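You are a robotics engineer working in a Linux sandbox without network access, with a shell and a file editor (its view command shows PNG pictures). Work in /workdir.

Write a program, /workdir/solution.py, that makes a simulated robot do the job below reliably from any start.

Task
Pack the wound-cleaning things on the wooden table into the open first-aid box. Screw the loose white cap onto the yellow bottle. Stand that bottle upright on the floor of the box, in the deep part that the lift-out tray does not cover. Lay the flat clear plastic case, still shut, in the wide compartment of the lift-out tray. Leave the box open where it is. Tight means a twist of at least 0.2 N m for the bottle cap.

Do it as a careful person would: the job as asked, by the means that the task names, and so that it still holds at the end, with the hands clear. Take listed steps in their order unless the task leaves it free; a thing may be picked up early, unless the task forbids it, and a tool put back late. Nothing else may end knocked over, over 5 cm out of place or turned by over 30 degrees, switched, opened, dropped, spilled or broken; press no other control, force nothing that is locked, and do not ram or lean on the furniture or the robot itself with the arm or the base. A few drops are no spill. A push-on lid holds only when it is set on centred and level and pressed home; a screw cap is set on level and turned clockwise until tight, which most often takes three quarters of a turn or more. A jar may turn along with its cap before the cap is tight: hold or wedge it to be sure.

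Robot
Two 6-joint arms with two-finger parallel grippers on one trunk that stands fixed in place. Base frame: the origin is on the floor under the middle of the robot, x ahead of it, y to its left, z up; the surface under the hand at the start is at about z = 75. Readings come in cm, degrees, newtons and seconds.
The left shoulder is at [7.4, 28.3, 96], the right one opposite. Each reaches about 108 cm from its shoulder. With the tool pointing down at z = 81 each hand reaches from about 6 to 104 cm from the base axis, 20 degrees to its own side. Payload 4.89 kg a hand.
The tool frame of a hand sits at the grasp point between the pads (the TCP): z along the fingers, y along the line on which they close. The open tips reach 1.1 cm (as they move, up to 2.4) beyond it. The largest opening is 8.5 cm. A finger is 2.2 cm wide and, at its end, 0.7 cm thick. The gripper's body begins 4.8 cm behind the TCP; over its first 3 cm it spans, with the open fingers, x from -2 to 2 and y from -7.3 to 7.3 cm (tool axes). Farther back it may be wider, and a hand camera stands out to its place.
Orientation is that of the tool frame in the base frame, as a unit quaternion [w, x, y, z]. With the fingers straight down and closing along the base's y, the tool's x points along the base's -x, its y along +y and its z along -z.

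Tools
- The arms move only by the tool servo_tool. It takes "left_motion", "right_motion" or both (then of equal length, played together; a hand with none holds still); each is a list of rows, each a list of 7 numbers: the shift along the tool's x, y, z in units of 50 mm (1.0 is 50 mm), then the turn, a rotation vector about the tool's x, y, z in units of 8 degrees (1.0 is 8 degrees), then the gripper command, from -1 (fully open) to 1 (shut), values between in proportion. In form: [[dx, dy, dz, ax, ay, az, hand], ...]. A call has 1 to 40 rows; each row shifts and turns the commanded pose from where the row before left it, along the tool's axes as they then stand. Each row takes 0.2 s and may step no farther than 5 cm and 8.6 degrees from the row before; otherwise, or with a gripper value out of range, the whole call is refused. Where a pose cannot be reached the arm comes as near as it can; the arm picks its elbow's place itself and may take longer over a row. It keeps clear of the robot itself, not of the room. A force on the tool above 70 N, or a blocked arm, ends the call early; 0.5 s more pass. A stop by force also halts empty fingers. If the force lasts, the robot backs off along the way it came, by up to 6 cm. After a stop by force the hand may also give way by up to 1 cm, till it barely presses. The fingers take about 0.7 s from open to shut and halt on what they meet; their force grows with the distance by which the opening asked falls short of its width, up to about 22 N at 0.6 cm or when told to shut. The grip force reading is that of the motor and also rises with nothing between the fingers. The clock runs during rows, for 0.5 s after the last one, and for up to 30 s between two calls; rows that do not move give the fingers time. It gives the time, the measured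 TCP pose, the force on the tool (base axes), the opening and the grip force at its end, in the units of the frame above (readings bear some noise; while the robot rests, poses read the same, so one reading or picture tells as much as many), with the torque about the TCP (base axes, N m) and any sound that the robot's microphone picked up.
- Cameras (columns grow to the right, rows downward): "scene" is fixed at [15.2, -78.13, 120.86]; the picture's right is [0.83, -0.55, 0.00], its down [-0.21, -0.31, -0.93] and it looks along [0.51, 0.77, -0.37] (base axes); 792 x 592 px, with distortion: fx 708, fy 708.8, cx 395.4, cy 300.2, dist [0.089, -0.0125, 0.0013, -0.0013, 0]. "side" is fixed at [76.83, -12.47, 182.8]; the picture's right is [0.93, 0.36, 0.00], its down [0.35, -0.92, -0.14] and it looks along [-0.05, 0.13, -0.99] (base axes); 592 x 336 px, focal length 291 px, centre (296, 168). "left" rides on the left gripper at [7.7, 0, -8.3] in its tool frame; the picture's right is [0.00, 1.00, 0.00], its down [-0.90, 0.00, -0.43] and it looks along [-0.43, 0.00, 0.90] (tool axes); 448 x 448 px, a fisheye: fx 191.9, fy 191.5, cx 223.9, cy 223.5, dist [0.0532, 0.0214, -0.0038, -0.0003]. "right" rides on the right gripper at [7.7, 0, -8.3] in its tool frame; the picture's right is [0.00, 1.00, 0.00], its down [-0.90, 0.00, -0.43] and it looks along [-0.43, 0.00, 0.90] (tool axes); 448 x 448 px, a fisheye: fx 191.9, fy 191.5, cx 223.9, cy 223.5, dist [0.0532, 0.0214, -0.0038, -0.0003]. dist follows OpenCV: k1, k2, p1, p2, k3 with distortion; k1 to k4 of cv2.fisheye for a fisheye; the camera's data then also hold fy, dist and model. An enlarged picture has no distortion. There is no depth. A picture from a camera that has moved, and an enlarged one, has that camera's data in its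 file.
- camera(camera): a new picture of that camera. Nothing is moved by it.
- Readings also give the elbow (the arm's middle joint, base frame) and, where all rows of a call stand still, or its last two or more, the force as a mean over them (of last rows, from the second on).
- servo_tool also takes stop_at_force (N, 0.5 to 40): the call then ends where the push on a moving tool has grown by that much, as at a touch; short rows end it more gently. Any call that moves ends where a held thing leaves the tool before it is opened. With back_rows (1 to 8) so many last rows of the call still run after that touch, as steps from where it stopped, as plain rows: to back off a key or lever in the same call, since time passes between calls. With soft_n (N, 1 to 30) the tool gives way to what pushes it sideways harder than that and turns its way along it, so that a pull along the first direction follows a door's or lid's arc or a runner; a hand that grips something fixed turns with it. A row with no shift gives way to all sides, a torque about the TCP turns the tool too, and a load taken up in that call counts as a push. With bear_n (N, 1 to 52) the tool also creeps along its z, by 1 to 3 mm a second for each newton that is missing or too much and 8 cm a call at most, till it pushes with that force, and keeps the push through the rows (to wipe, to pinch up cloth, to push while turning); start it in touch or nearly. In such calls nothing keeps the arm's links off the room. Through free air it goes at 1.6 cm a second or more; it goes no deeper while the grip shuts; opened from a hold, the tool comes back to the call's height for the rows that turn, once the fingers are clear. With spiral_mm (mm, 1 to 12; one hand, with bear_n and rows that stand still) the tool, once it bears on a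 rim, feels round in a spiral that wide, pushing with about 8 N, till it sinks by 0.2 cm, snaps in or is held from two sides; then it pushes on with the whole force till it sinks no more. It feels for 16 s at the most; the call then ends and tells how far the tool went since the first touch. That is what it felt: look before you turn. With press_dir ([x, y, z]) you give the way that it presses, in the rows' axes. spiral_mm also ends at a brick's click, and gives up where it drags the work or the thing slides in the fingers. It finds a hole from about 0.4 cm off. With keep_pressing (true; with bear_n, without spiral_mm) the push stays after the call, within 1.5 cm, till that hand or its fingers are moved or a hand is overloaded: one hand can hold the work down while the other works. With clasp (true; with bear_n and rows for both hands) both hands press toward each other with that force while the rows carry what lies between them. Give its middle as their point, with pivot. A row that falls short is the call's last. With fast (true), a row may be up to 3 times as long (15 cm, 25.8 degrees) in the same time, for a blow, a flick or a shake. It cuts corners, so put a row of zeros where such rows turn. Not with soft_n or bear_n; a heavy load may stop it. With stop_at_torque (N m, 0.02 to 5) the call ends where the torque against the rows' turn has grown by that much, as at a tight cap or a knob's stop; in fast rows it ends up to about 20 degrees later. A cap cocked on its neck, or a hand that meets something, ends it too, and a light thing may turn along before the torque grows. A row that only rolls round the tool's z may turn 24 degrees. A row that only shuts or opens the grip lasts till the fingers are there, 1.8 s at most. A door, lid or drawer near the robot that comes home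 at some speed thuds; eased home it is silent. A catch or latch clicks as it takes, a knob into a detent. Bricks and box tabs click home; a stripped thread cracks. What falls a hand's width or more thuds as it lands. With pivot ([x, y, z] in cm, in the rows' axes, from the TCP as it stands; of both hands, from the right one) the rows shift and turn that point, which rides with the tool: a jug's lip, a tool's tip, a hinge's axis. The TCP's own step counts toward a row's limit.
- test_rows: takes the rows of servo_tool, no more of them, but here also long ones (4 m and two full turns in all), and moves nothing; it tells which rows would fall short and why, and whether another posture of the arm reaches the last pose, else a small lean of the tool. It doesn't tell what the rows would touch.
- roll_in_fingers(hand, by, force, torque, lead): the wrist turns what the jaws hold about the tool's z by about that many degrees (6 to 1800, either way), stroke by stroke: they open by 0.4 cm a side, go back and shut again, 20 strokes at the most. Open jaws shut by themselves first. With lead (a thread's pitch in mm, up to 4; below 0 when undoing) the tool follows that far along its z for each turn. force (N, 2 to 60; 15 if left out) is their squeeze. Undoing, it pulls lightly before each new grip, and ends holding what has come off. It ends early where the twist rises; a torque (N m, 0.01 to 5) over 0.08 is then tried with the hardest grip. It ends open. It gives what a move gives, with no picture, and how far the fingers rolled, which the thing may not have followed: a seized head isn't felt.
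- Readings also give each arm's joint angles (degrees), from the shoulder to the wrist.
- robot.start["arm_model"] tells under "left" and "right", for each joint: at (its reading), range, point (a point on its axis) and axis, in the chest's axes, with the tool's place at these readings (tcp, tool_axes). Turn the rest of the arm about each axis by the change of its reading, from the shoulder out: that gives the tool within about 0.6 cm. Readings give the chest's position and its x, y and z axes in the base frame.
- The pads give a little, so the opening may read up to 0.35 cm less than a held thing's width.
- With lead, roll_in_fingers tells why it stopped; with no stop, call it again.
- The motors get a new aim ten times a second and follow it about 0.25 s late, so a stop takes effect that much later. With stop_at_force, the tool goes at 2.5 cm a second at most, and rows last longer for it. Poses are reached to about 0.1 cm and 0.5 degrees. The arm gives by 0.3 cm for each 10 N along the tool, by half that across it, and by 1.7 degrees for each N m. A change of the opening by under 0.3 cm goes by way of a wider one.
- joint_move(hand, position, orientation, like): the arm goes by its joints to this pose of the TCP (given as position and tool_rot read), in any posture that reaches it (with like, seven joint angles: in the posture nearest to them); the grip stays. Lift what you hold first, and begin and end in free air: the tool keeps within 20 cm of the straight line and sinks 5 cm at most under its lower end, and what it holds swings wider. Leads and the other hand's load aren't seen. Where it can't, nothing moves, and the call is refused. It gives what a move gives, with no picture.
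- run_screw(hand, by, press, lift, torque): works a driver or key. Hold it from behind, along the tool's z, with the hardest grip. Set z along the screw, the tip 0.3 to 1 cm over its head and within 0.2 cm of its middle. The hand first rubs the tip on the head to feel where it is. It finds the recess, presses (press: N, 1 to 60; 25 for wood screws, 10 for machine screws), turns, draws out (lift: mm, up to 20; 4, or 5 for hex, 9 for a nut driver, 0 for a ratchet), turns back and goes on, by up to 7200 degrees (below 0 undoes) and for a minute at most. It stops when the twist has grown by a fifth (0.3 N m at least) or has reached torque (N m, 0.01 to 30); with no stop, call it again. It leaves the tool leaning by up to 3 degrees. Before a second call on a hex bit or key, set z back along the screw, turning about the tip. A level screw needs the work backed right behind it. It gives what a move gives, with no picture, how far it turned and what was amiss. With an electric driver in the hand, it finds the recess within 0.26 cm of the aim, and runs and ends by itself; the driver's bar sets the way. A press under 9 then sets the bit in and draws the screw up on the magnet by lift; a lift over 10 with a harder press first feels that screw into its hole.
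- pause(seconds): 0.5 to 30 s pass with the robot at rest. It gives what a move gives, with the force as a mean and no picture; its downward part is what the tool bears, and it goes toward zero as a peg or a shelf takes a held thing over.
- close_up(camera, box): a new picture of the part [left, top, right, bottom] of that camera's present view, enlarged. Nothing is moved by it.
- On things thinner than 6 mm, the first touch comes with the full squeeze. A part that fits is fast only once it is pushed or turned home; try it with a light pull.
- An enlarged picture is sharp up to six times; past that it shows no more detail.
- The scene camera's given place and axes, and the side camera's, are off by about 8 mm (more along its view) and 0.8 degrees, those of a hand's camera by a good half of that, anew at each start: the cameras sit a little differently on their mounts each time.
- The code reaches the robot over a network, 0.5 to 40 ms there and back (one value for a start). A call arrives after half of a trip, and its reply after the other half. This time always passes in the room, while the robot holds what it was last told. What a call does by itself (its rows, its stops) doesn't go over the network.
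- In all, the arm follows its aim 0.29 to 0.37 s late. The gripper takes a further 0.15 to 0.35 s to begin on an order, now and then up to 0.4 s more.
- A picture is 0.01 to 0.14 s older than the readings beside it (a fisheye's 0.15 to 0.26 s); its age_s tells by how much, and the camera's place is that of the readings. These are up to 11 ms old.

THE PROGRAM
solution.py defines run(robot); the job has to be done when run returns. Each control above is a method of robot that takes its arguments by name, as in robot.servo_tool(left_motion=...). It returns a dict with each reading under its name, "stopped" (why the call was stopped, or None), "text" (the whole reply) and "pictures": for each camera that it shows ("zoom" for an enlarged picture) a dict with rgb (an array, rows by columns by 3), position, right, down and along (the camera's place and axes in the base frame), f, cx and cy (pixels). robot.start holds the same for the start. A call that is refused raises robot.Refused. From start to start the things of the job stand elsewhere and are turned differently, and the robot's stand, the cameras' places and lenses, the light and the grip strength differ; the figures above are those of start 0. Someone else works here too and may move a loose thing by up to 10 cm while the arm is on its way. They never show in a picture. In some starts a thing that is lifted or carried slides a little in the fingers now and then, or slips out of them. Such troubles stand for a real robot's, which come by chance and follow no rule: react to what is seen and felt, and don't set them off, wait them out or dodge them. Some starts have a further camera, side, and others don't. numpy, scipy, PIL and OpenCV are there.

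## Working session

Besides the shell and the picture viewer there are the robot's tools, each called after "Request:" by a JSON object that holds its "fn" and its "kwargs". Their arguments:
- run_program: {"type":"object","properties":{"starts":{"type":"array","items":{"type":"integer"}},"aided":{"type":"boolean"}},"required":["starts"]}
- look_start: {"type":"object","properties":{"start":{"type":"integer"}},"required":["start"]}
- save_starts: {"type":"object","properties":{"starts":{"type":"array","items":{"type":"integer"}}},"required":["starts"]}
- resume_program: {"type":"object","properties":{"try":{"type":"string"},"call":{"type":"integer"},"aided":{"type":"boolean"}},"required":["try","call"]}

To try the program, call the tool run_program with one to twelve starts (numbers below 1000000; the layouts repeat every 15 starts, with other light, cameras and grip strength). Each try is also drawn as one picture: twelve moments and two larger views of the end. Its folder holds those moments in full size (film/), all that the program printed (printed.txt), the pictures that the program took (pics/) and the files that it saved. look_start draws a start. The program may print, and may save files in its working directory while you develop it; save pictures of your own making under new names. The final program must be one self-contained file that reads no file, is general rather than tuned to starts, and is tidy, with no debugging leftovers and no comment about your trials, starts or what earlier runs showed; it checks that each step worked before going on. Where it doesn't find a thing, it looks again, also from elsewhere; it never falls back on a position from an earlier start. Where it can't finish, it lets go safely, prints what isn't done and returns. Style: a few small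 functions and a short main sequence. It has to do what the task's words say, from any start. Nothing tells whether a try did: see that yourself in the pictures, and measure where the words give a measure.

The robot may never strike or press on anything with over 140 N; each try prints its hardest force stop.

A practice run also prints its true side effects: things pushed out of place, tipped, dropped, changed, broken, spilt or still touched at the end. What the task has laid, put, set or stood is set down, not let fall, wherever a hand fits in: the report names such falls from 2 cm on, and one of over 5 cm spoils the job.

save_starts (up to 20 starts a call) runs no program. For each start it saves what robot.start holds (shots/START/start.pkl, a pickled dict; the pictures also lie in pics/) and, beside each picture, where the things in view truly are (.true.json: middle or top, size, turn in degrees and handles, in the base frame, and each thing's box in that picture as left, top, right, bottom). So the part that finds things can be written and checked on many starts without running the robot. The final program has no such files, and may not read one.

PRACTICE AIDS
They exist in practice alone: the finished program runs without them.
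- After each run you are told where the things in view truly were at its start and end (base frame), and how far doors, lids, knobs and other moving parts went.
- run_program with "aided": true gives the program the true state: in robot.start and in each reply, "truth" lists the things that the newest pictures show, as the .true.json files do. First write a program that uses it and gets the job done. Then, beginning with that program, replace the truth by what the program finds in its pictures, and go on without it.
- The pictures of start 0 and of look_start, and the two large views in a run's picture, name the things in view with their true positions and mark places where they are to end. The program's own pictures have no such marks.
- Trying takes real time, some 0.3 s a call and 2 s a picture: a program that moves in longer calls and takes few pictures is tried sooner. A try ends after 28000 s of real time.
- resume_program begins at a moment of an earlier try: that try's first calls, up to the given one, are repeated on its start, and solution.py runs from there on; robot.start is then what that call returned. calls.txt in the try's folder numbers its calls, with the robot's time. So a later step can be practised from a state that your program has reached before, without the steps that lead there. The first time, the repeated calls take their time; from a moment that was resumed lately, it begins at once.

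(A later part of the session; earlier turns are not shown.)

View /tmp/m_scene.png

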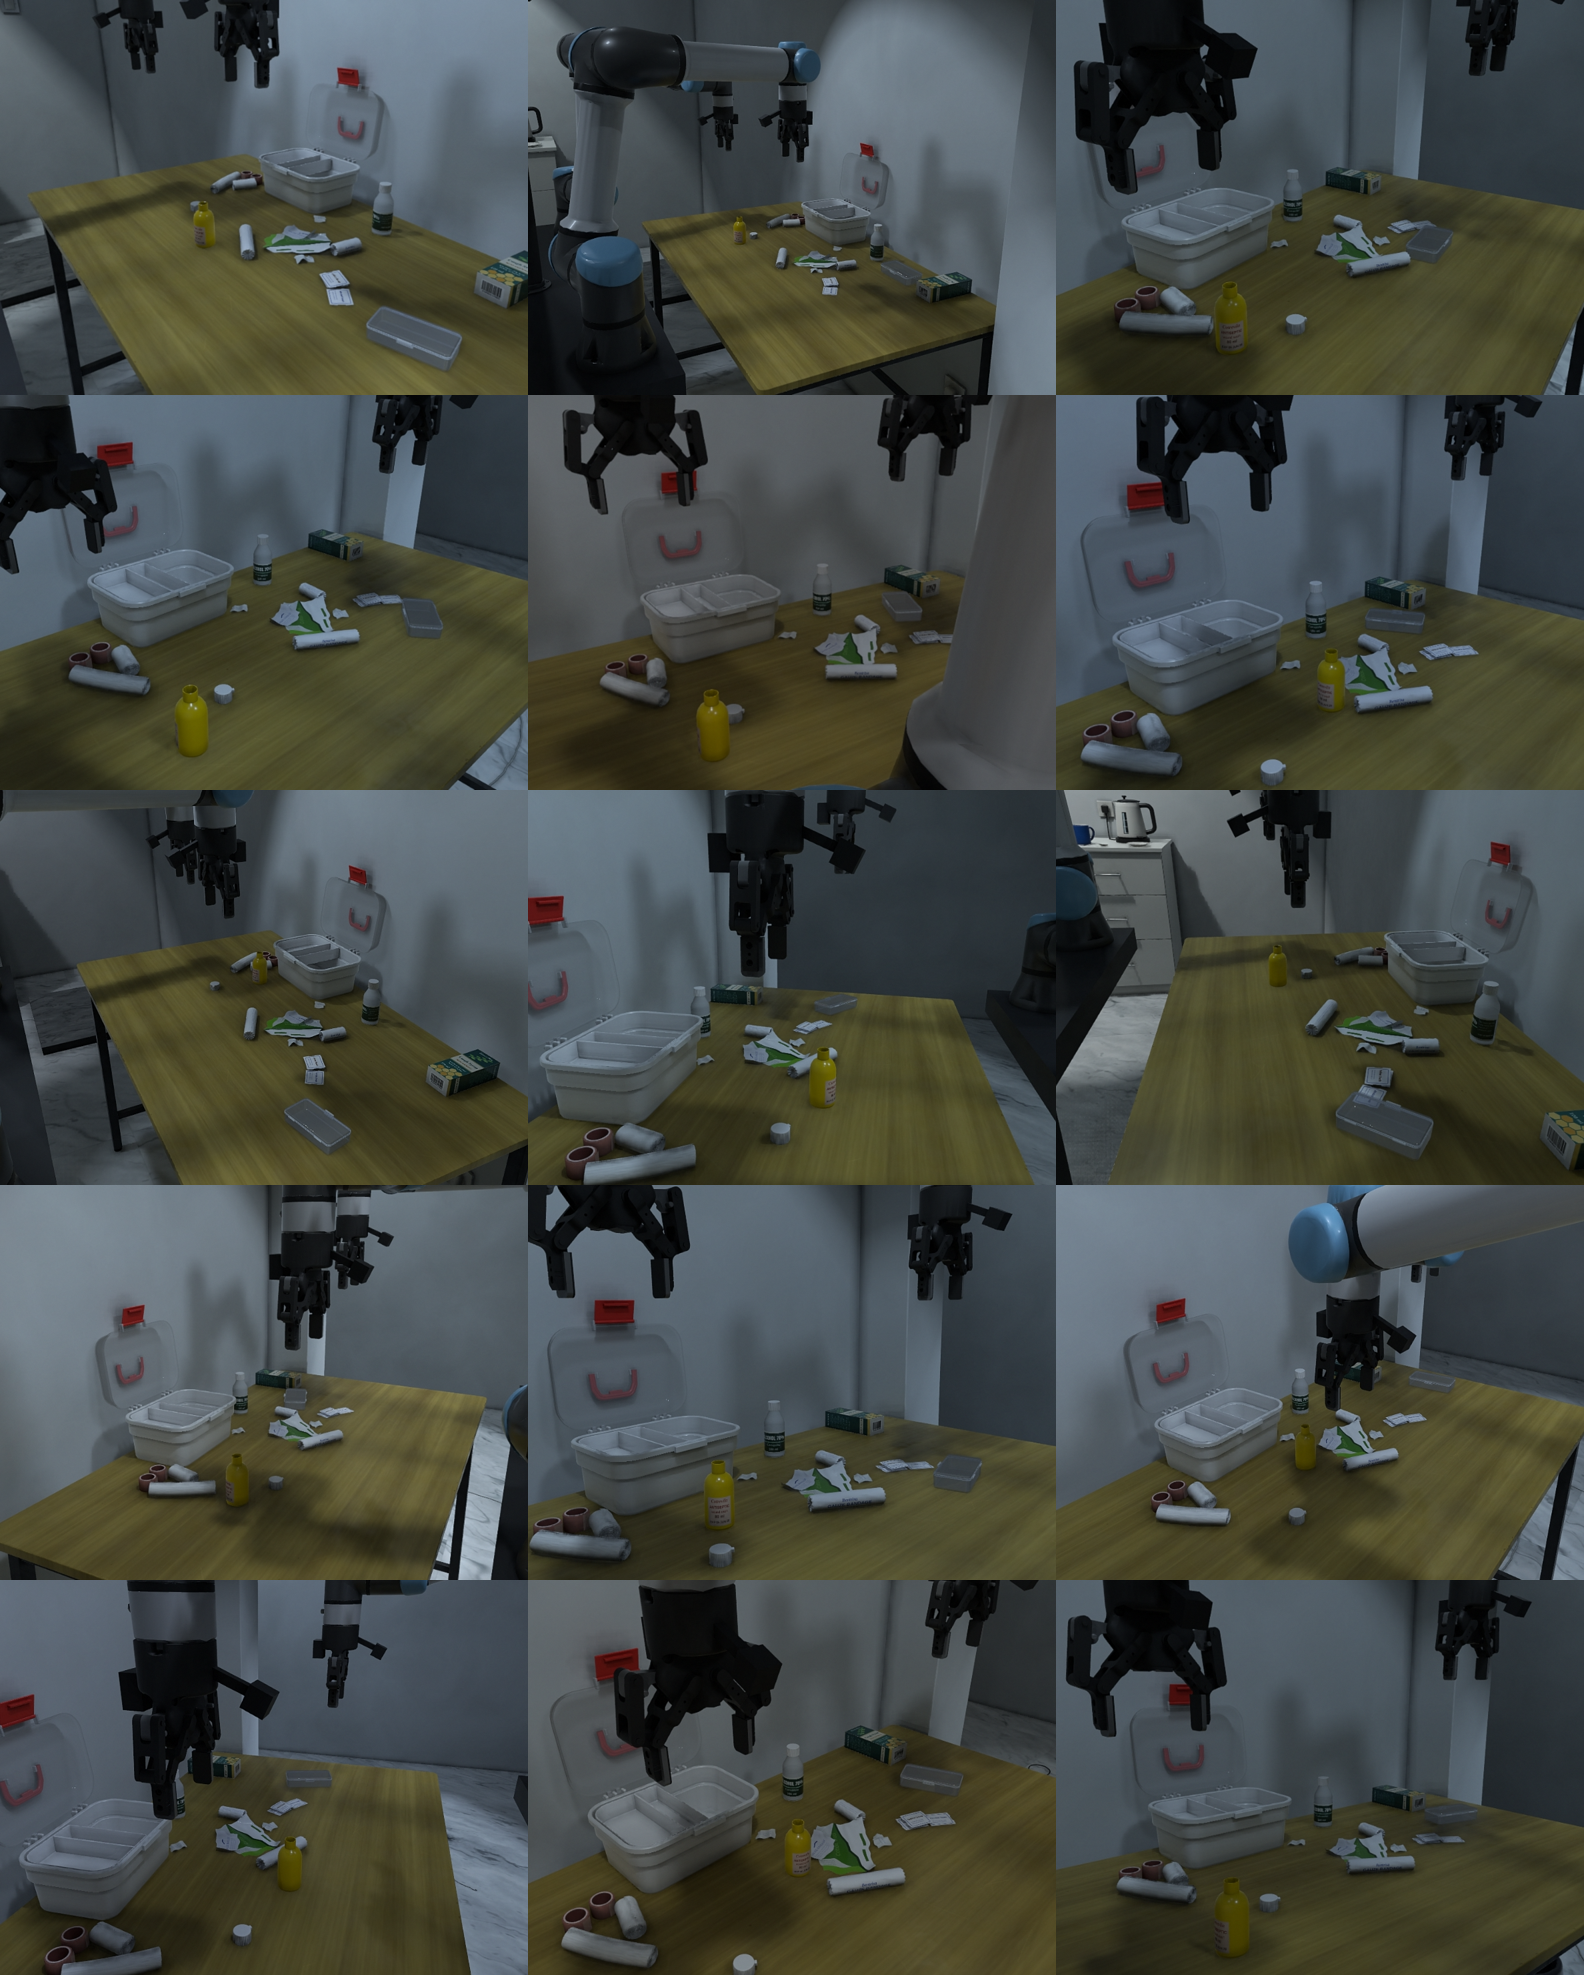

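View /tmp/m_side.png

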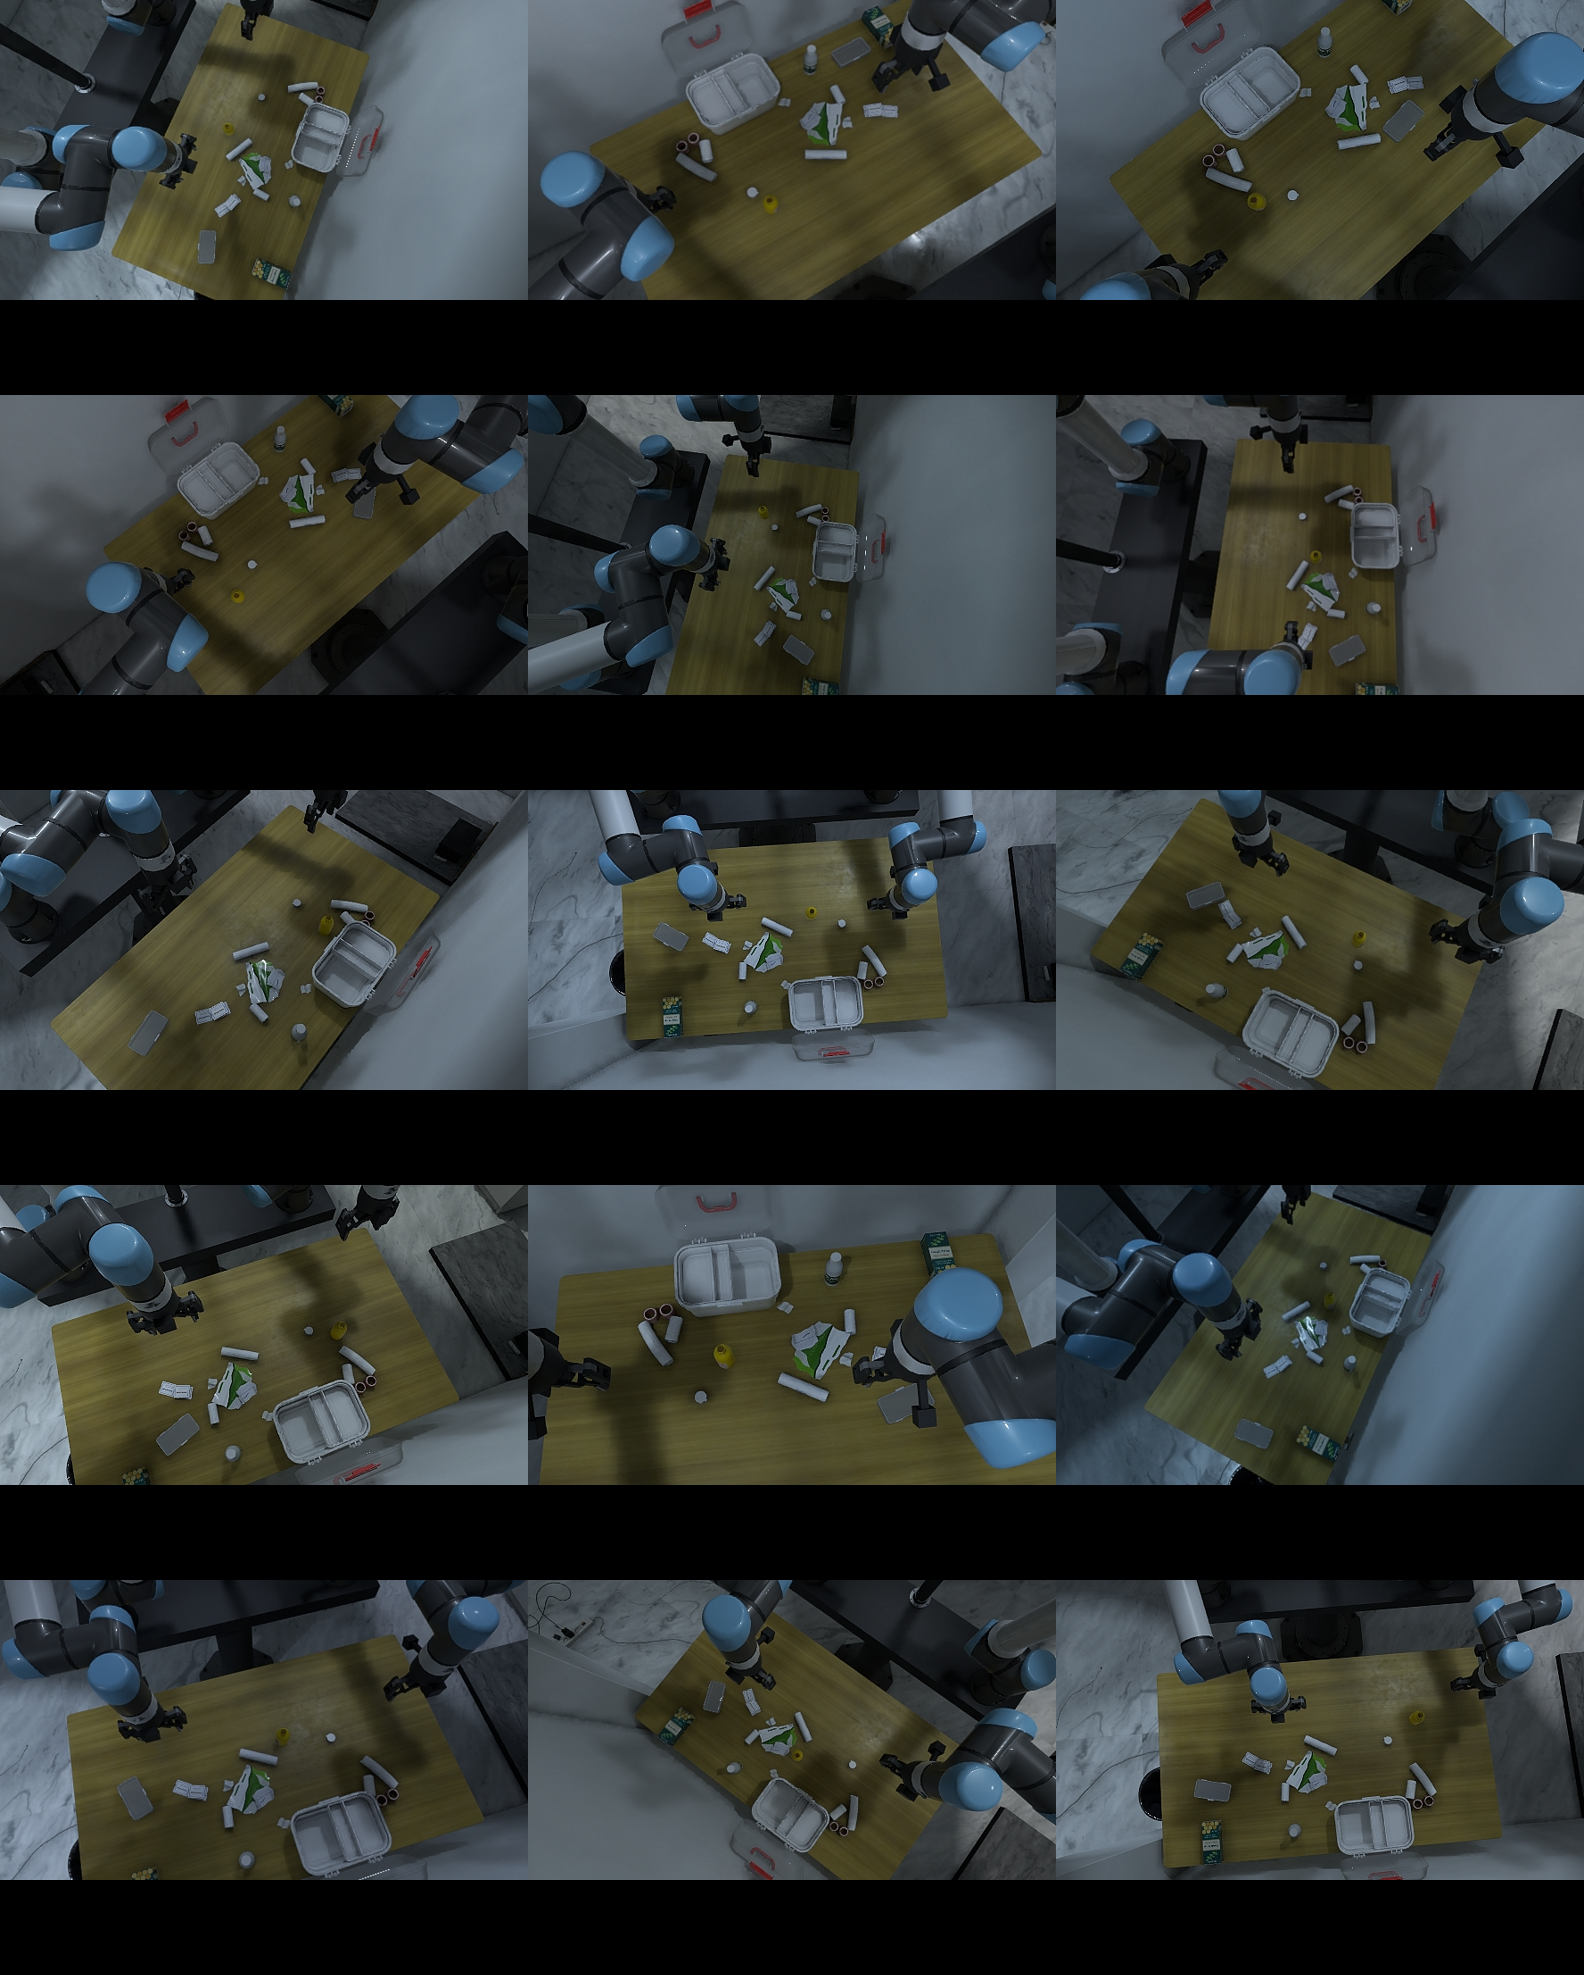

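```bash
mkdir -p /workdir/dev; cd /workdir; cat > dev/kin.py <<'EOF'
import numpy as np, pickle
from scipy.spatial.transform import Rotation as Rot
from scipy.optimize import least_squares
class Arm:
    def __init__(s, start, hand):
        m=start['arm_model'][hand]; s.m=m
        s.at=np.array(m['at']); s.rng=np.array(m['range']); s.pt=np.array(m['point'])+start['chest position']; s.ax=np.array(m['axis'])
        s.tcp=np.array(m['tcp'])+start['chest position']; s.R=np.array(m['tool_axes']).T
    def fk(s,q,pts=False):
        R=np.eye(3); t=np.zeros(3); P=[]
        for i in range(7):
            P.append(R@s.pt[i]+t)
            if i==2: continue
            r=Rot.from_rotvec(s.ax[i]/np.linalg.norm(s.ax[i])*np.radians(q[i]-s.at[i])).as_matrix()
            t=t+R@(s.pt[i]-r@s.pt[i]); R=R@r
        return (R@s.tcp+t,R@s.R,P) if pts else (R@s.tcp+t,R@s.R)
    def ik(s,p,R,q0=None):
        q0=s.at if q0 is None else np.array(q0)
        idx=[0,1,3,4,5,6]
        def f(x):
            q=q0.copy(); q[idx]=x; a,b=s.fk(q)
            return np.r_[a-p,20*Rot.from_matrix(b@R.T).as_rotvec()]
        r=least_squares(f,q0[idx],bounds=(s.rng[idx,0],s.rng[idx,1]))
        q=q0.copy(); q[idx]=r.x
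        return q,np.linalg.norm(r.fun)
def down(yaw=0,lean=0):
    return Rot.from_euler('ZY',[yaw,180-lean],degrees=True).as_matrix()
if __name__=='__main__':
    np.set_printoptions(precision=1,suppress=True)
    st=pickle.load(open('/workdir/shots/0/start.pkl','rb'))
    L=Arm(st,'left'); Rr=Arm(st,'right')
    print(down(0,20))
    for name,p in [('tray',(95.3,16.4,90)),('tray',(95.3,16.4,85)),('tray',(90.3,21.4,90)),('well',(95.6,3.3,97)),('well',(93,4,97)),('well',(90.6,8.3,97))]:
        for lean in (0,10,15,20,25,30):
            q,e=L.ik(np.array(p),down(0,lean)); print(name,p,lean,q,round(e,2))
    for yaw in (30,45,60,75,90):
        q,e=Rr.ik(np.array([55,10,80]),down(yaw,80)); print('hold',yaw,q,round(e,2),np.array(Rr.fk(q,True)[2])[3:].round(0).tolist())
EOF
python3 dev/kin.py
python3 -c "
from PIL import Image
M=Image.new('RGB',(1792,896))
for i,c in enumerate(['left','right']):
    M.paste(Image.open(f'/workdir/shots/0/pics/000_{c}.png').resize((896,896),Image.LANCZOS),(i*896,0))
M.save('/tmp/a.png')"
```

```text
[[-0.9  0.   0.3]
 [ 0.   1.   0. ]
 [-0.3  0.  -0.9]]
tray (95.3, 16.4, 90) 0 [ 7.5 76.7  0.   2.  81.7 89.6  7.5] 1.36
tray (95.3, 16.4, 90) 10 [  8.1  65.9   0.   25.8 101.7  91.4   7.9] 0.0
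tray (95.3, 16.4, 90) 15 [  8.3  61.5   0.   36.5 112.8  92.1   8. ] 0.0
tray (95.3, 16.4, 90) 20 [  8.4  58.6   0.   44.3 122.7  92.9   7.9] 0.0
tray (95.3, 16.4, 90) 25 [  8.6  56.6   0.   50.6 132.   93.6   7.8] 0.0
tray (95.3, 16.4, 90) 30 [  8.8  55.4   0.   55.8 140.9  94.4   7.7] 0.0
tray (95.3, 16.4, 85) 0 [ 7.6 80.   0.   2.  83.8 89.8  7.6] 0.79
tray (95.3, 16.4, 85) 10 [  8.1  67.1   0.   30.8 107.8  91.4   7.9] 0.0
tray (95.3, 16.4, 85) 15 [  8.3  63.5   0.   39.9 118.3  92.1   8. ] 0.0
tray (95.3, 16.4, 85) 20 [  8.4  61.1   0.   46.9 127.9  92.9   7.9] 0.0
tray (95.3, 16.4, 85) 25 [  8.6  59.5   0.   52.6 136.9  93.6   7.8] 0.0
tray (95.3, 16.4, 85) 30 [  8.8  58.6   0.   57.3 145.6  94.4   7.7] 0.0
tray (90.3, 21.4, 90) 0 [ 4.8 59.6  0.  35.2 94.8 90.   4.8] 0.0
tray (90.3, 21.4, 90) 10 [  5.1  52.6   0.   51.7 114.3  90.9   5. ] 0.0
tray (90.3, 21.4, 90) 15 [  5.2  50.3   0.   58.  123.3  91.3   5. ] 0.0
tray (90.3, 21.4, 90) 20 [  5.4  48.6   0.   63.5 132.   91.8   5. ] 0.0
tray (90.3, 21.4, 90) 25 [  5.5  47.4   0.   68.3 140.6  92.3   5. ] 0.0
tray (90.3, 21.4, 90) 30 [  5.6  46.8   0.   72.4 149.1  92.8   4.9] 0.0
well (95.6, 3.3, 97) 0 [14.8 73.5  0.   2.  87.1 88.3 14.9] 5.24
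well (95.6, 3.3, 97) 10 [15.8 74.   0.   2.  91.7 91.8 15.3] 2.75
well (95.6, 3.3, 97) 15 [16.3 74.4  0.   2.  94.1 93.7 15.5] 1.53
well (95.6, 3.3, 97) 20 [16.8 74.7  0.   2.  96.6 95.6 15.8] 0.32
well (95.6, 3.3, 97) 25 [ 17.3  66.5   0.   20.6 111.2  97.2  15.7] 0.0
well (95.6, 3.3, 97) 30 [ 17.6  62.5   0.   31.2 122.5  98.7  15.4] 0.0
well (93, 4, 97) 0 [15.  72.7  0.   2.  82.8 88.8 15.1] 3.64
well (93, 4, 97) 10 [16.  73.2  0.   2.  87.3 92.4 15.7] 1.13
well (93, 4, 97) 15 [16.6 70.7  0.   7.7 92.8 94.2 16. ] 0.0
well (93, 4, 97) 20 [ 16.9  62.6   0.   26.1 107.9  95.7  16. ] 0.0
well (93, 4, 97) 25 [ 17.3  58.9   0.   35.7 118.5  97.2  15.8] 0.0
well (93, 4, 97) 30 [ 17.7  56.5   0.   42.7 128.1  98.8  15.5] 0.0
well (90.6, 8.3, 97) 0 [13.1 71.7  0.   2.  76.7 89.6 13.1] 1.36
well (90.6, 8.3, 97) 10 [13.9 60.9  0.  25.4 96.  92.4 13.7] 0.0
well (90.6, 8.3, 97) 15 [ 14.2  56.3   0.   36.2 107.1  93.6  13.8] 0.0
well (90.6, 8.3, 97) 20 [ 14.6  53.2   0.   44.2 116.8  94.9  13.7] 0.0
well (90.6, 8.3, 97) 25 [ 14.9  51.    0.   50.7 125.9  96.2  13.6] 0.0
well (90.6, 8.3, 97) 30 [ 15.3  49.5   0.   56.1 134.7  97.6  13.3] 0.0
hold 30 [ 38.9  66.4   0.  104.  250.3  98.8   1.6] 0.0 [[36.0, -17.0, 113.0], [41.0, -13.0, 74.0], [33.0, -3.0, 74.0], [43.0, 3.0, 82.0]]
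hold 45 [ 31.2  66.1   0.  106.5 252.3  76.5  -2.4] 0.0 [[39.0, -21.0, 113.0], [43.0, -19.0, 74.0], [37.0, -8.0, 74.0], [45.0, 0.0, 82.0]]
hold 60 [ 24.2  66.1   0.  105.5 249.4  54.9  -7.1] 0.0 [[41.0, -25.0, 113.0], [46.0, -23.0, 74.0], [41.0, -12.0, 74.0], [48.0, -2.0, 82.0]]
hold 75 [ 19.1  66.4   0.  101.8 240.8  35.4 -14.4] 0.0 [[43.0, -29.0, 113.0], [50.0, -26.0, 75.0], [46.0, -14.0, 75.0], [51.0, -4.0, 82.0]]
hold 90 [ 16.2  65.8   0.   98.2 221.7  19.  -30.9] 0.0 [[43.0, -31.0, 113.0], [53.0, -28.0, 76.0], [50.0, -15.0, 76.0], [55.0, -4.0, 82.0]]
```

View /tmp/a.png

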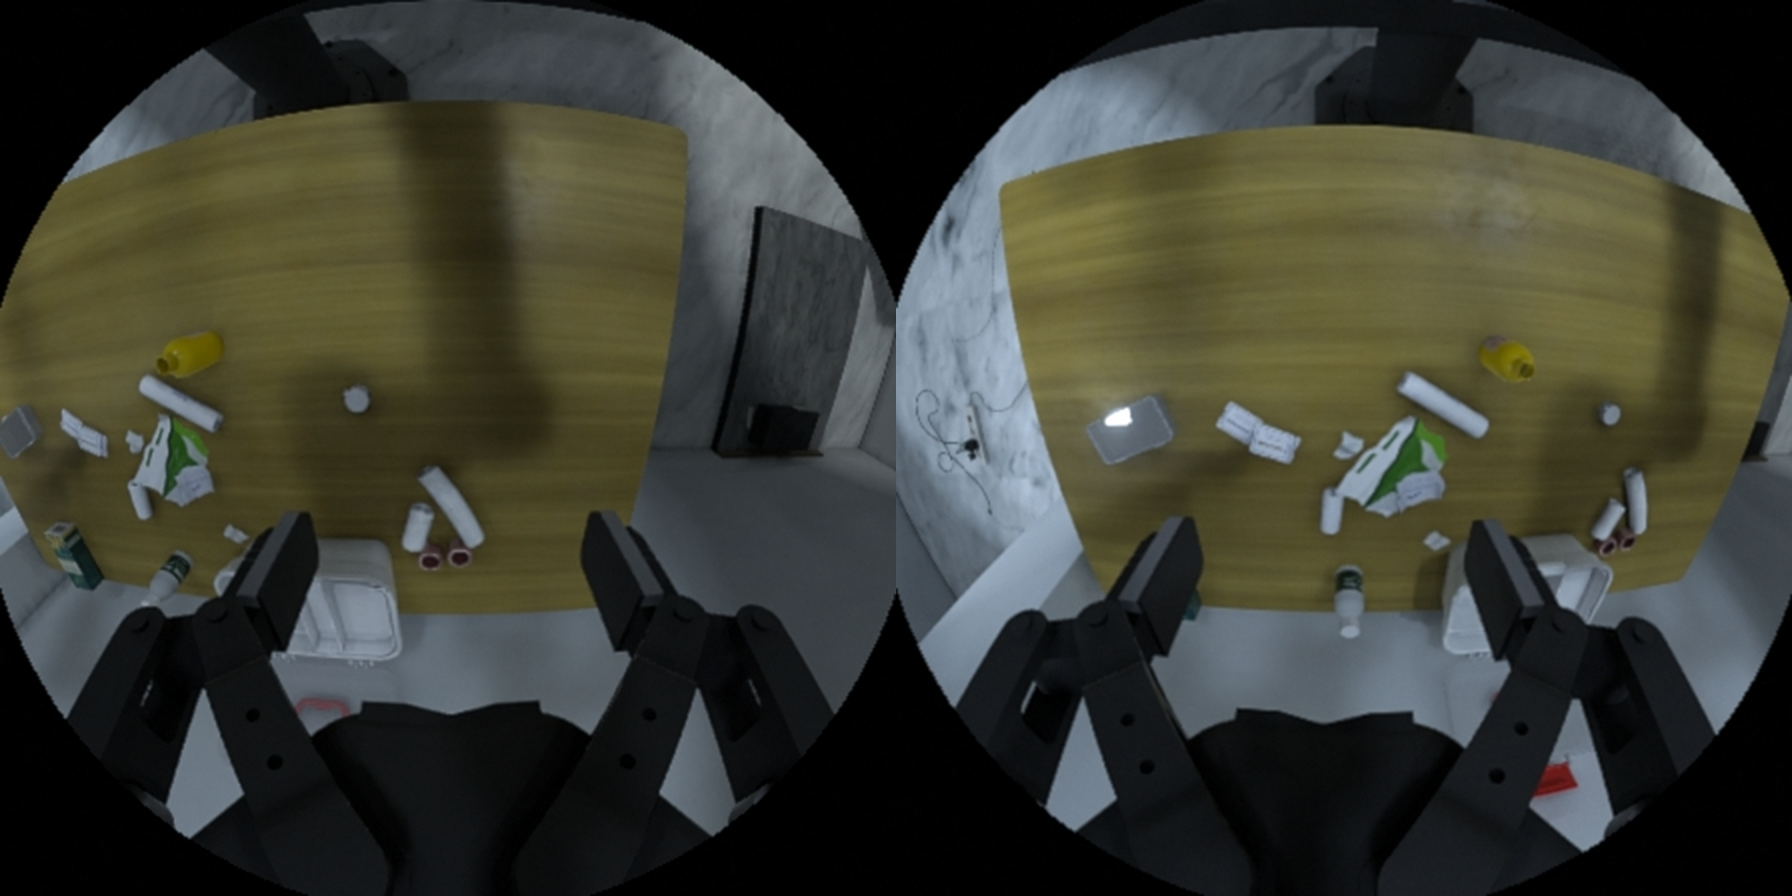

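```bash
cd /workdir; cat > dev/base.py <<'EOF'
import numpy as np, cv2, pickle, os
from scipy.spatial.transform import Rotation as Rot
np.set_printoptions(precision=2,suppress=True,linewidth=160)
def down(yaw=0,lean=0):
    return Rot.from_euler('ZY',[yaw,180-lean],degrees=True).as_matrix()
def project(pic,P):
    P=np.atleast_2d(P)-pic['position']
    x,y,z=P@pic['right'],P@pic['down'],P@pic['along']
    if pic.get('model')=='fisheye':
        r=np.hypot(x,y)+1e-9; t=np.arctan2(r,z); k=pic['dist']
        s=t*(1+k[0]*t**2+k[1]*t**4+k[2]*t**6+k[3]*t**8)/r
        x,y=x*s,y*s
    else: x,y=x/z,y/z
    return np.stack([pic['f']*x+pic['cx'],pic.get('fy',pic['f'])*y+pic['cy']],-1)
class Bot:
    def __init__(s,robot):
        s.r=robot; s.last=robot.start; s.grip={'left':-1,'right':-1}; s.log=[]
    def pose(s,h):
        q=s.last[h+'_tool_rot']
        return np.array(s.last[h+'_position']),Rot.from_quat(q,scalar_first=True).as_matrix()
    def rows(s,h,p,R,step=3.,turn=7.):
        p0,R0=s.pose(h); p=np.array(p,float); R=R0 if R is None else R
        rv=Rot.from_matrix(R0.T@R).as_rotvec()
        n=max(1,int(np.ceil(max(np.linalg.norm(p-p0)/step,np.degrees(np.linalg.norm(rv))/turn))))
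        out=[]
        for i in range(n):
            Ri=R0@Rot.from_rotvec(rv*i/n).as_matrix()
            out.append([*map(float,Ri.T@(p-p0)/n/5),*map(float,np.degrees(rv)/n/8),s.grip[h]])
        return out
    def servo(s,h,rows,**k):
        for i in range(0,len(rows),40):
            s.last=s.r.servo_tool(**{h+'_motion':rows[i:i+40]},**k)
            if s.last['stopped']: print('STOP',s.last['stopped']); break
        return s.last
    def move(s,h,p,R=None,step=3.,turn=7.,**k):
        s.servo(h,s.rows(h,p,R,step,turn),**k)
        a,b=s.pose(h)
        print(h,'to',np.array(p),'err',a-p,'' if R is None else np.degrees(Rot.from_matrix(b@R.T).as_rotvec()),'F',s.last[h+'_wrist_force'],'T',s.last[h+'_torque'],'gap',s.last[h+'_finger_gap'],s.last[h+'_gripper_force'],'t',s.last['time'])
    def gap(s,h,cm,n=1):
        s.grip[h]=float(np.clip(1-2*cm/8.5,-1,1)); s.servo(h,[[0]*6+[s.grip[h]]]*n)
        print(h,'gap',cm,'->',s.last[h+'_finger_gap'],s.last[h+'_gripper_force'],'F',s.last[h+'_wrist_force'],'T',s.last[h+'_torque'])
    def cam(s,h,name):
        pic=s.r.camera(camera=h)['pictures'][h]; s.keep(pic,name); return pic
    def keep(s,pic,name):
        pickle.dump(dict(pic,state={k:v for k,v in s.last.items() if k!='pictures'}),open(name+'.pkl','wb')); cv2.imwrite(name+'.png',pic['rgb'][...,::-1])
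    def zoom(s,h,pic,P,half,name):
        u,v=project(pic,P)[0]
        z=s.r.close_up(camera=h,box=[int(u-half),int(v-half),int(u+half),int(v+half)])['pictures']['zoom']
        print(name,[int(u-half),int(v-half),int(u+half),int(v+half)],{k:(v if k!='rgb' else v.shape) for k,v in z.items()})
        s.keep(z,name); return z
def truth(reply):
    t=reply['truth']
    return t
EOF
cat > /tmp/e1.py <<'EOF'
def run(robot):
    b=Bot(robot); print(os.getcwd(), os.path.exists('/workdir/dev/base.py')); print(str(robot.start['truth'])[:600])
    b.move('left',(84,15,100),down(0,0)); print(b.last['text']); print(list(b.last['pictures']))
    p=b.cam('left','box_a'); b.zoom('left',p,(90.4,15,84),100,'box_a_z'); b.zoom('left',p,(90.4,21,84),50,'box_a_z2')
    b.move('left',(72,15,92),down(0,30))
    p=b.cam('left','box_b'); b.zoom('left',p,(86,15,82),120,'box_b_z')
    b.move('left',(62,22.9,84),down(0,0))
    p=b.cam('left','cap_a'); b.zoom('left',p,(62,22.9,76),38,'cap_a_z')
    b.move('left',(62,22.9,95),down(0,0))
    b.move('left',(54.8,4.3,92),down(0,0))
    p=b.cam('left','bot_a'); b.zoom('left',p,(54.8,4.3,82),45,'bot_a_z')
    b.move('left',(55,30,105),down(0,0))
    b.move('right',(64.7,-42.4,88),down(19,0))
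    p=b.cam('right','case_a'); b.zoom('right',p,(64.7,-42.4,76),75,'case_a_z')
    b.move('right',(58,-44.7,82),down(19,35))
    p=b.cam('right','case_b'); b.zoom('right',p,(64.7,-42.4,76),85,'case_b_z')
    b.move('right',(58,-44.7,92),down(19,0))
    b.move('right',(74,-38,90),down(-161+360-60,0))
    p=b.cam('right','case_c'); b.zoom('right',p,(64.7,-42.4,76),85,'case_c_z')
EOF
cat dev/base.py /tmp/e1.py > solution.py
```

```text
(no output)
```

Request:
{"fn": "run_program", "kwargs": {"starts": [0], "aided": true}}

```text
start 0: the program ran to its end; ended at 24 s after 25 calls; force stops 0; side effects: none; picture: runs/002_start0/film.png
truly, at the start (base frame, cm): antiseptic bottle middle [54.8, 4.3, 79.7], turned -70.0 degrees; first-aid box well top [90.6, 8.3, 75.3], turned -89.0 degrees; clear plastic case middle [64.7, -42.4, 76.1], turned -71.0 degrees; wide tray well top [90.3, 21.4, 81.8], turned -89.0 degrees; bottle cap middle [62.0, 22.9, 75.9], turned -90.0 degrees; long wrapped bandage middle [61.6, -1.6, 76.2]; paper scrap middle [67.8, -13.3, 75.4]; iodine swab sachet middle [67.0, -23.1, 75.8]; long gauze roll middle [76.9, 34.0, 76.3]; alcohol swab sachet middle [67.5, -22.5, 75.2]; alcohol swab sachet middle [64.6, -27.3, 75.2]; torn foil wrapper middle [71.2, -6.9, 75.3]; short gauze roll middle [80.2, 29.2, 76.4]; short wrapped bandage middle [77.1, -15.5, 76.3]; torn paper sleeve middle [74.1, -3.6, 75.4]; plaster tape roll middle [84.7, 35.0, 76.2], turned 132.0 degrees
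truly, at the end (base frame, cm): antiseptic bottle middle [54.8, 4.3, 79.7], turned -70.0 degrees; first-aid box well top [90.6, 8.3, 75.3], turned -89.0 degrees; clear plastic case middle [64.7, -42.4, 76.1], turned -71.0 degrees; wide tray well top [90.3, 21.4, 81.8], turned -89.0 degrees; clear case lid middle [64.7, -42.4, 77.8], turned to -0.0 degrees (shut 0.0, open 95.0); alcohol swab sachet middle [64.6, -27.3, 75.2]; iodine swab sachet middle [67.0, -23.1, 75.8]; cough syrup carton middle [92.1, -42.0, 77.1], turned -90.0 degrees; alcohol swab sachet middle [67.5, -22.5, 75.2]; short wrapped bandage middle [77.1, -15.5, 76.3]; carton flap middle [99.3, -42.0, 77.1], turned to -0.0 degrees (shut 0.0, open 88.0); paper scrap middle [67.8, -13.3, 75.4]; bottle cap middle [90.4, -12.9, 85.7], turned -140.0 degrees; bottle cap middle [62.0, 22.9, 75.9], turned -90.0 degrees; alcohol bottle middle [90.4, -12.9, 80.6], turned -140.0 degrees; torn foil wrapper middle [71.2, -6.9, 75.3]
truly, parts that move: red latch turns from 0 (shut) to 70 (open) degrees: 70.1 at the start, 70.1 to 70.1 on the way, 70.1 at the end; first-aid box lid turns from 0 (shut) to 90 (open) degrees: 96.8 at the start, 96.8 to 96.8 on the way, 96.8 at the end; red carry handle turns from 0 (shut) to 90 (open) degrees: 0.4 at the start, 0.4 to 0.4 on the way, 0.4 at the end; clear case lid turns from 0 (shut) to 95 (open) degrees: -0 at the start, -0 to -0 on the way, -0 at the end; carton flap turns from 0 (shut) to 88 (open) degrees: -0 at the start, -0 to -0 on the way, -0 at the end
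0.]), 'down': array([0.56, 0.  , 0.83]), 'along': array([ 0.83, -0.  , -0.56]), 'f': 267.2, 'cx': 223.6, 'cy': 177.2, 'age_s': 0.165, 'rgb': (448, 448, 3)}
left to [62.  22.9 84. ] err [0.08 0.05 0.07] [0.11 0.34 0.11] F [-0.6, 0.6, 0.8] T [0.0, 0.0, -0.03] gap 8.54 0.2 t 6.8
cap_a_z [184, 184, 260, 260] {'position': array([54.43, 22.95, 92.34]), 'right': array([-0.,  1.,  0.]), 'down': array([0.91, 0.  , 0.42]), 'along': array([ 0.42,  0.  , -0.91]), 'f': 1102.2, 'cx': 235.5, 'cy': 232.7, 'age_s': 0.171, 'rgb': (448, 448, 3)}
left to [62.  22.9 95. ] err [0.03 0.06 0.01] [-0.11  0.    0.11] F [0.3, 0.0, 0.0] T [-0.02, 0.02, 0.0] gap 8.54 0.1 t 8.2
left to [54.8  4.3 92. ] err [-0.08  0.1  -0.11] [ 0.34  0.11 -0.46] F [-0.3, -0.1, -0.4] T [-0.02, 0.04, -0.01] gap 8.54 0.0 t 10.3
bot_a_z [176, 171, 266, 261] {'position': array([ 47.  ,   4.44, 100.12]), 'right': array([0.01, 1.  , 0.01]), 'down': array([ 0.9 , -0.01,  0.43]), 'along': array([ 0.43,  0.  , -0.9 ]), 'f': 921.3, 'cx': 238.7, 'cy': 262.3, 'age_s': 0.169, 'rgb': (448, 448, 3)}
left to [ 55  30 105] err [-0.25 -0.03 -0.09] [-0.11 -0.11  0.11] F [0.1, 0.9, 0.2] T [0.0, 0.0, 0.01] gap 8.54 0.1 t 13.0
right to [ 64.7 -42.4  88. ] err [-0.03 -0.04 -0.1 ] [ 0.13 -0.09 -0.11] F [-0.5, -0.1, 0.0] T [0.04, 0.0, 0.01] gap 8.49 0.1 t 16.2
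case_a_z [148, 133, 298, 283] {'position': array([ 57.32, -44.96,  96.12]), 'right': array([-0.32,  0.95,  0.  ]), 'down': array([0.85, 0.29, 0.43]), 'along': array([ 0.41,  0.14, -0.9 ]), 'f': 513.7, 'cx': 226.9, 'cy': 273.6, 'age_s': 0.194, 'rgb': (448, 448, 3)}
right to [ 58.  -44.7  82. ] err [0.   0.12 0.14] [-0.14  0.28  0.05] F [0.0, -0.2, 1.1] T [-0.01, -0.02, 0.02] gap 8.49 0.0 t 17.9
case_b_z [137, 154, 307, 324] {'position': array([ 47.5 , -48.2 ,  84.54]), 'right': array([-0.33,  0.94, -0.  ]), 'down': array([0.47, 0.16, 0.87]), 'along': array([ 0.82,  0.28, -0.5 ]), 'f': 440.1, 'cx': 229.4, 'cy': 178.8, 'age_s': 0.189, 'rgb': (448, 448, 3)}
right to [ 58.  -44.7  92. ] err [0.01 0.   0.  ] [ 0.04 -0.23  0.  ] F [-0.1, 0.6, 0.6] T [0.02, -0.04, -0.04] gap 8.49 0.0 t 19.6
right to [ 74 -38  90] err [-0.05 -0.03 -0.03] [-0.24  0.34  0.14] F [0.0, -0.5, -0.8] T [-0.03, 0.0, -0.02] gap 8.49 0.1 t 23.8
case_c_z [206, 145, 376, 315] {'position': array([ 79.75, -43.04,  98.21]), 'right': array([-0.65, -0.76,  0.01]), 'down': array([-0.68,  0.59,  0.43]), 'along': array([-0.33,  0.28, -0.9 ]), 'f': 390.1, 'cx': 41.3, 'cy': 204.4, 'age_s': 0.171, 'rgb': (448, 448, 3)}
```

```bash
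cd /workdir; ls runs/002_start0 runs/002_start0/* | head -80; head -c 3500 runs/002_start0/printed.txt; cat runs/002_start0/calls.txt | cut -c1-200 | head -8
```

```text
runs/002_start0/bot_a.pkl
runs/002_start0/bot_a.png
runs/002_start0/bot_a_z.pkl
runs/002_start0/bot_a_z.png
runs/002_start0/box_a.pkl
runs/002_start0/box_a.png
runs/002_start0/box_a_z.pkl
runs/002_start0/box_a_z.png
runs/002_start0/box_a_z2.pkl
runs/002_start0/box_a_z2.png
runs/002_start0/box_b.pkl
runs/002_start0/box_b.png
runs/002_start0/box_b_z.pkl
runs/002_start0/box_b_z.png
runs/002_start0/calls.txt
runs/002_start0/cap_a.pkl
runs/002_start0/cap_a.png
runs/002_start0/cap_a_z.pkl
runs/002_start0/cap_a_z.png
runs/002_start0/case_a.pkl
runs/002_start0/case_a.png
runs/002_start0/case_a_z.pkl
runs/002_start0/case_a_z.png
runs/002_start0/case_b.pkl
runs/002_start0/case_b.png
runs/002_start0/case_b_z.pkl
runs/002_start0/case_b_z.png
runs/002_start0/case_c.pkl
runs/002_start0/case_c.png
runs/002_start0/case_c_z.pkl
runs/002_start0/case_c_z.png
runs/002_start0/film.png
runs/002_start0/printed.txt
runs/002_start0/solution.py

runs/002_start0:
bot_a.pkl
bot_a.png
bot_a_z.pkl
bot_a_z.png
box_a.pkl
box_a.png
box_a_z.pkl
box_a_z.png
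box_a_z2.pkl
box_a_z2.png
box_b.pkl
box_b.png
box_b_z.pkl
box_b_z.png
calls.txt
cap_a.pkl
cap_a.png
cap_a_z.pkl
cap_a_z.png
case_a.pkl
case_a.png
case_a_z.pkl
case_a_z.png
case_b.pkl
case_b.png
case_b_z.pkl
case_b_z.png
case_c.pkl
case_c.png
case_c_z.pkl
case_c_z.png
film
film.png
pics
printed.txt
solution.py

runs/002_start0/film:
00_0s.png
01_0s.png
02_7s.png
03_7s.png
04_7s.png
05_13s.png
/workdir/runs/002_start0 True
[{'name': 'antiseptic bottle', 'centre': [54.8, 4.3, 79.7], 'size': [4.3, 4.2, 9.5], 'yaw': -70.0, 'tilt': 0, 'foot_top_z': [75.0, 84.5]}, {'name': 'first-aid box well', 'top': [90.6, 8.3, 75.3], 'size': [10.0, 13.2], 'yaw': -89.0}, {'name': 'clear plastic case', 'centre': [64.7, -42.4, 76.1], 'size': [12.1, 6.2, 2.3], 'yaw': -71.0, 'tilt': 0, 'foot_top_z': [75.0, 77.3]}, {'name': 'wide tray well', 'top': [90.3, 21.4, 81.8], 'size': [7.0, 13.6], 'yaw': -89.0}, {'name': 'bottle cap', 'centre': [62.0, 22.9, 75.9], 'size': [2.9, 2.8, 1.8], 'yaw': -90.0, 'tilt': 0, 'foot_top_z': [75.0, 76.8]}, {'n
left to [ 84  15 100] err [-0.07  0.05  0.02] [0.11 0.11 0.  ] F [-0.6, 0.8, 0.1] T [0.05, 0.07, 0.03] gap 8.54 0.0 t 3.1
time: 3.1
left_position: [83.93, 15.05, 100.02]
left_tool_rot: [-0.001, 0.0, 1.0, 0.001]
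left_wrist_force: [-0.6, 0.8, 0.1]
left_torque: [0.05, 0.07, 0.03]
left_finger_gap: 8.54
left_gripper_force: 0.0
left_joint angles: [9.7, 49.3, 0.0, 40.0, 89.2, 90.0, 9.7]
left_elbow: [37.48, 35.79, 123.88]
right_position: [54.19, -14.34, 111.81]
right_tool_rot: [0.0, 0.0, 1.0, 0.0]
right_wrist_force: [-0.1, 0.2, -0.3]
right_torque: [0.01, 0.0, -0.02]
right_finger_gap: 8.49
right_gripper_force: 0.0
right_joint angles: [15.9, 6.5, 0.0, 86.8, 93.3, 90.0, 15.9]
right_elbow: [10.58, -40.1, 138.2]
left joints allow a turn about the tool's z of: [180.0, -160.0]
chest position: [0.0, -0.02, 96.0]
chest axes: [[1.0, -0.0001, 0.0001], [0.0001, 1.0, 0.0001], [-0.0001, -0.0001, 1.0]]
[]
box_a_z [122, 140, 322, 340] {'position': array([ 76.24,  15.09, 108.16]), 'right': array([-0.,  1.,  0.]), 'down': array([0.9 , 0.  , 0.43]), 'along': array([ 0.43,  0.  , -0.9 ]), 'f': 354.0, 'cx': 228.9, 'cy': 181.4, 'age_s': 0.186, 'rgb': (448, 448, 3)}
box_a_z2 [213, 189, 313, 289] {'position': array([ 76.24,  15.11, 108.14]), 'right': array([-0.,  1.,  0.]), 'down': array([0.9 , 0.  , 0.43]), 'along': array([ 0.43,  0.  , -0.9 ]), 'f': 786.3, 'cx': 45.9, 'cy': 151.7, 'age_s': 0.16, 'rgb': (448, 448, 3)}
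left to [72 15 92] err [-0.07 -0.14 -0.04] [-0.22 -0.38 -0.06] F [-0.3, 0.1, 0.7] T [0.01, 0.0, 0.0] gap 8.54 0.0 t 4.8
box_b_z [104, 124, 344, 364] {'position': array([61.1 , 14.93, 95.14]), 'right': array([ 0.,  1., -0.]), 'down': array([0.56, 0.  , 0.83]), 'along': array([ 0.83, -0.  , -0.56]), 'f': 267.2, 'cx': 223.6, 'cy': 177.2, 'age_s': 0.165, 'rgb': (448, 448, 3)}
left to [62.  22.9 84. ] err [0.08 0.05 0.07] [0.11 0.34 0.11] F [-0.6, 0.6, 0.8] T [0.0, 0.0, -0.03] gap 8.54 0.2 t 6.8
cap_a_z [184, 184, 260, 260] {'position': array([54.43, 22.95, 92.34]), 'right': array([-0.,  1.,  0.]), 'down': array([0.91, 0.  , 0.42]), 'along': array([ 0.42,  0.  , -0.91]), 'f': 1102.2, 'cx': 235.5, 'cy': 232.7, 'age_s': 0.171, 'rgb': (448, 448, 3)}
left to [62.  22.9 95. ] err [0.03 0.06 0.01] [-0.11  0.    0.11] F [0.3, 0.0, 0.0] T [-0.02, 0.02, 0.0] gap 8.54 0.1 t 8.2
left to [54.8  4.3 92. ] err [-0.08  0.1  -0.11] [ 0.34  0.11 -0.46] F [-0.3, -0.1, -0.4] T [-0.02, 0.04, -0.01] gap 8.54 0.0 t 10.3
bot_a_z [176, 171, 266, 261] {'position': array([ 47.  ,   4.44, 100.12]), 'right': array([0.01, 1.  , 0.01]), 'down': array([ 0.9 , -0.01,  0.43]), 'along': array([ 0.43,  0.  , -0.9 ]), 'f': 921.3, 'cx': 238.7, 'cy': 262.3, 'age_s': 0.169, 'rgb': (448, 448, 3)}
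left to [ 55  30 105] err [-0.25 -0.03 -0.09] [-0.11 -0.11  0.11] F [0.1, 0.9, 0.2] T [0.0, 0.0, 0.01] gap 8.54 0.1 t 13.0
right to [ 64.7 -42.4  88. ] err [-0.03 -0.04 -0.1 ] [ 0.13 -01 3.1 s servo_tool
2 3.1 s camera
3 3.2 s close_up
4 3.2 s close_up
5 4.8 s servo_tool
6 4.9 s camera
7 4.9 s close_up
8 6.8 s servo_tool
```

```bash
cd /workdir; cat > dev/mont.py <<'EOF'
import sys
from PIL import Image
def mont(files,out,cols=3,size=520):
    rows=(len(files)+cols-1)//cols
    M=Image.new('RGB',(cols*size,rows*size))
    for i,f in enumerate(files):
        im=Image.open(f).convert('RGB'); k=size/max(im.size); im=im.resize((int(im.width*k),int(im.height*k)),Image.LANCZOS)
        M.paste(im,((i%cols)*size,(i//cols)*size))
    M.save(out)
if __name__=='__main__':
    mont(sys.argv[3:],'/tmp/a.png',int(sys.argv[1]),int(sys.argv[2]))
EOF
cd runs/002_start0; python3 ../../dev/mont.py 3 560 box_a_z.png box_a_z2.png box_b_z.png cap_a_z.png bot_a_z.png case_a_z.png case_b_z.png case_c_z.png box_a.png; ls pics | head
```

```text
000_left.json
000_left.png
000_right.json
000_right.png
000_scene.json
000_scene.png
000_side.json
000_side.png
002_left.json
002_left.png
```

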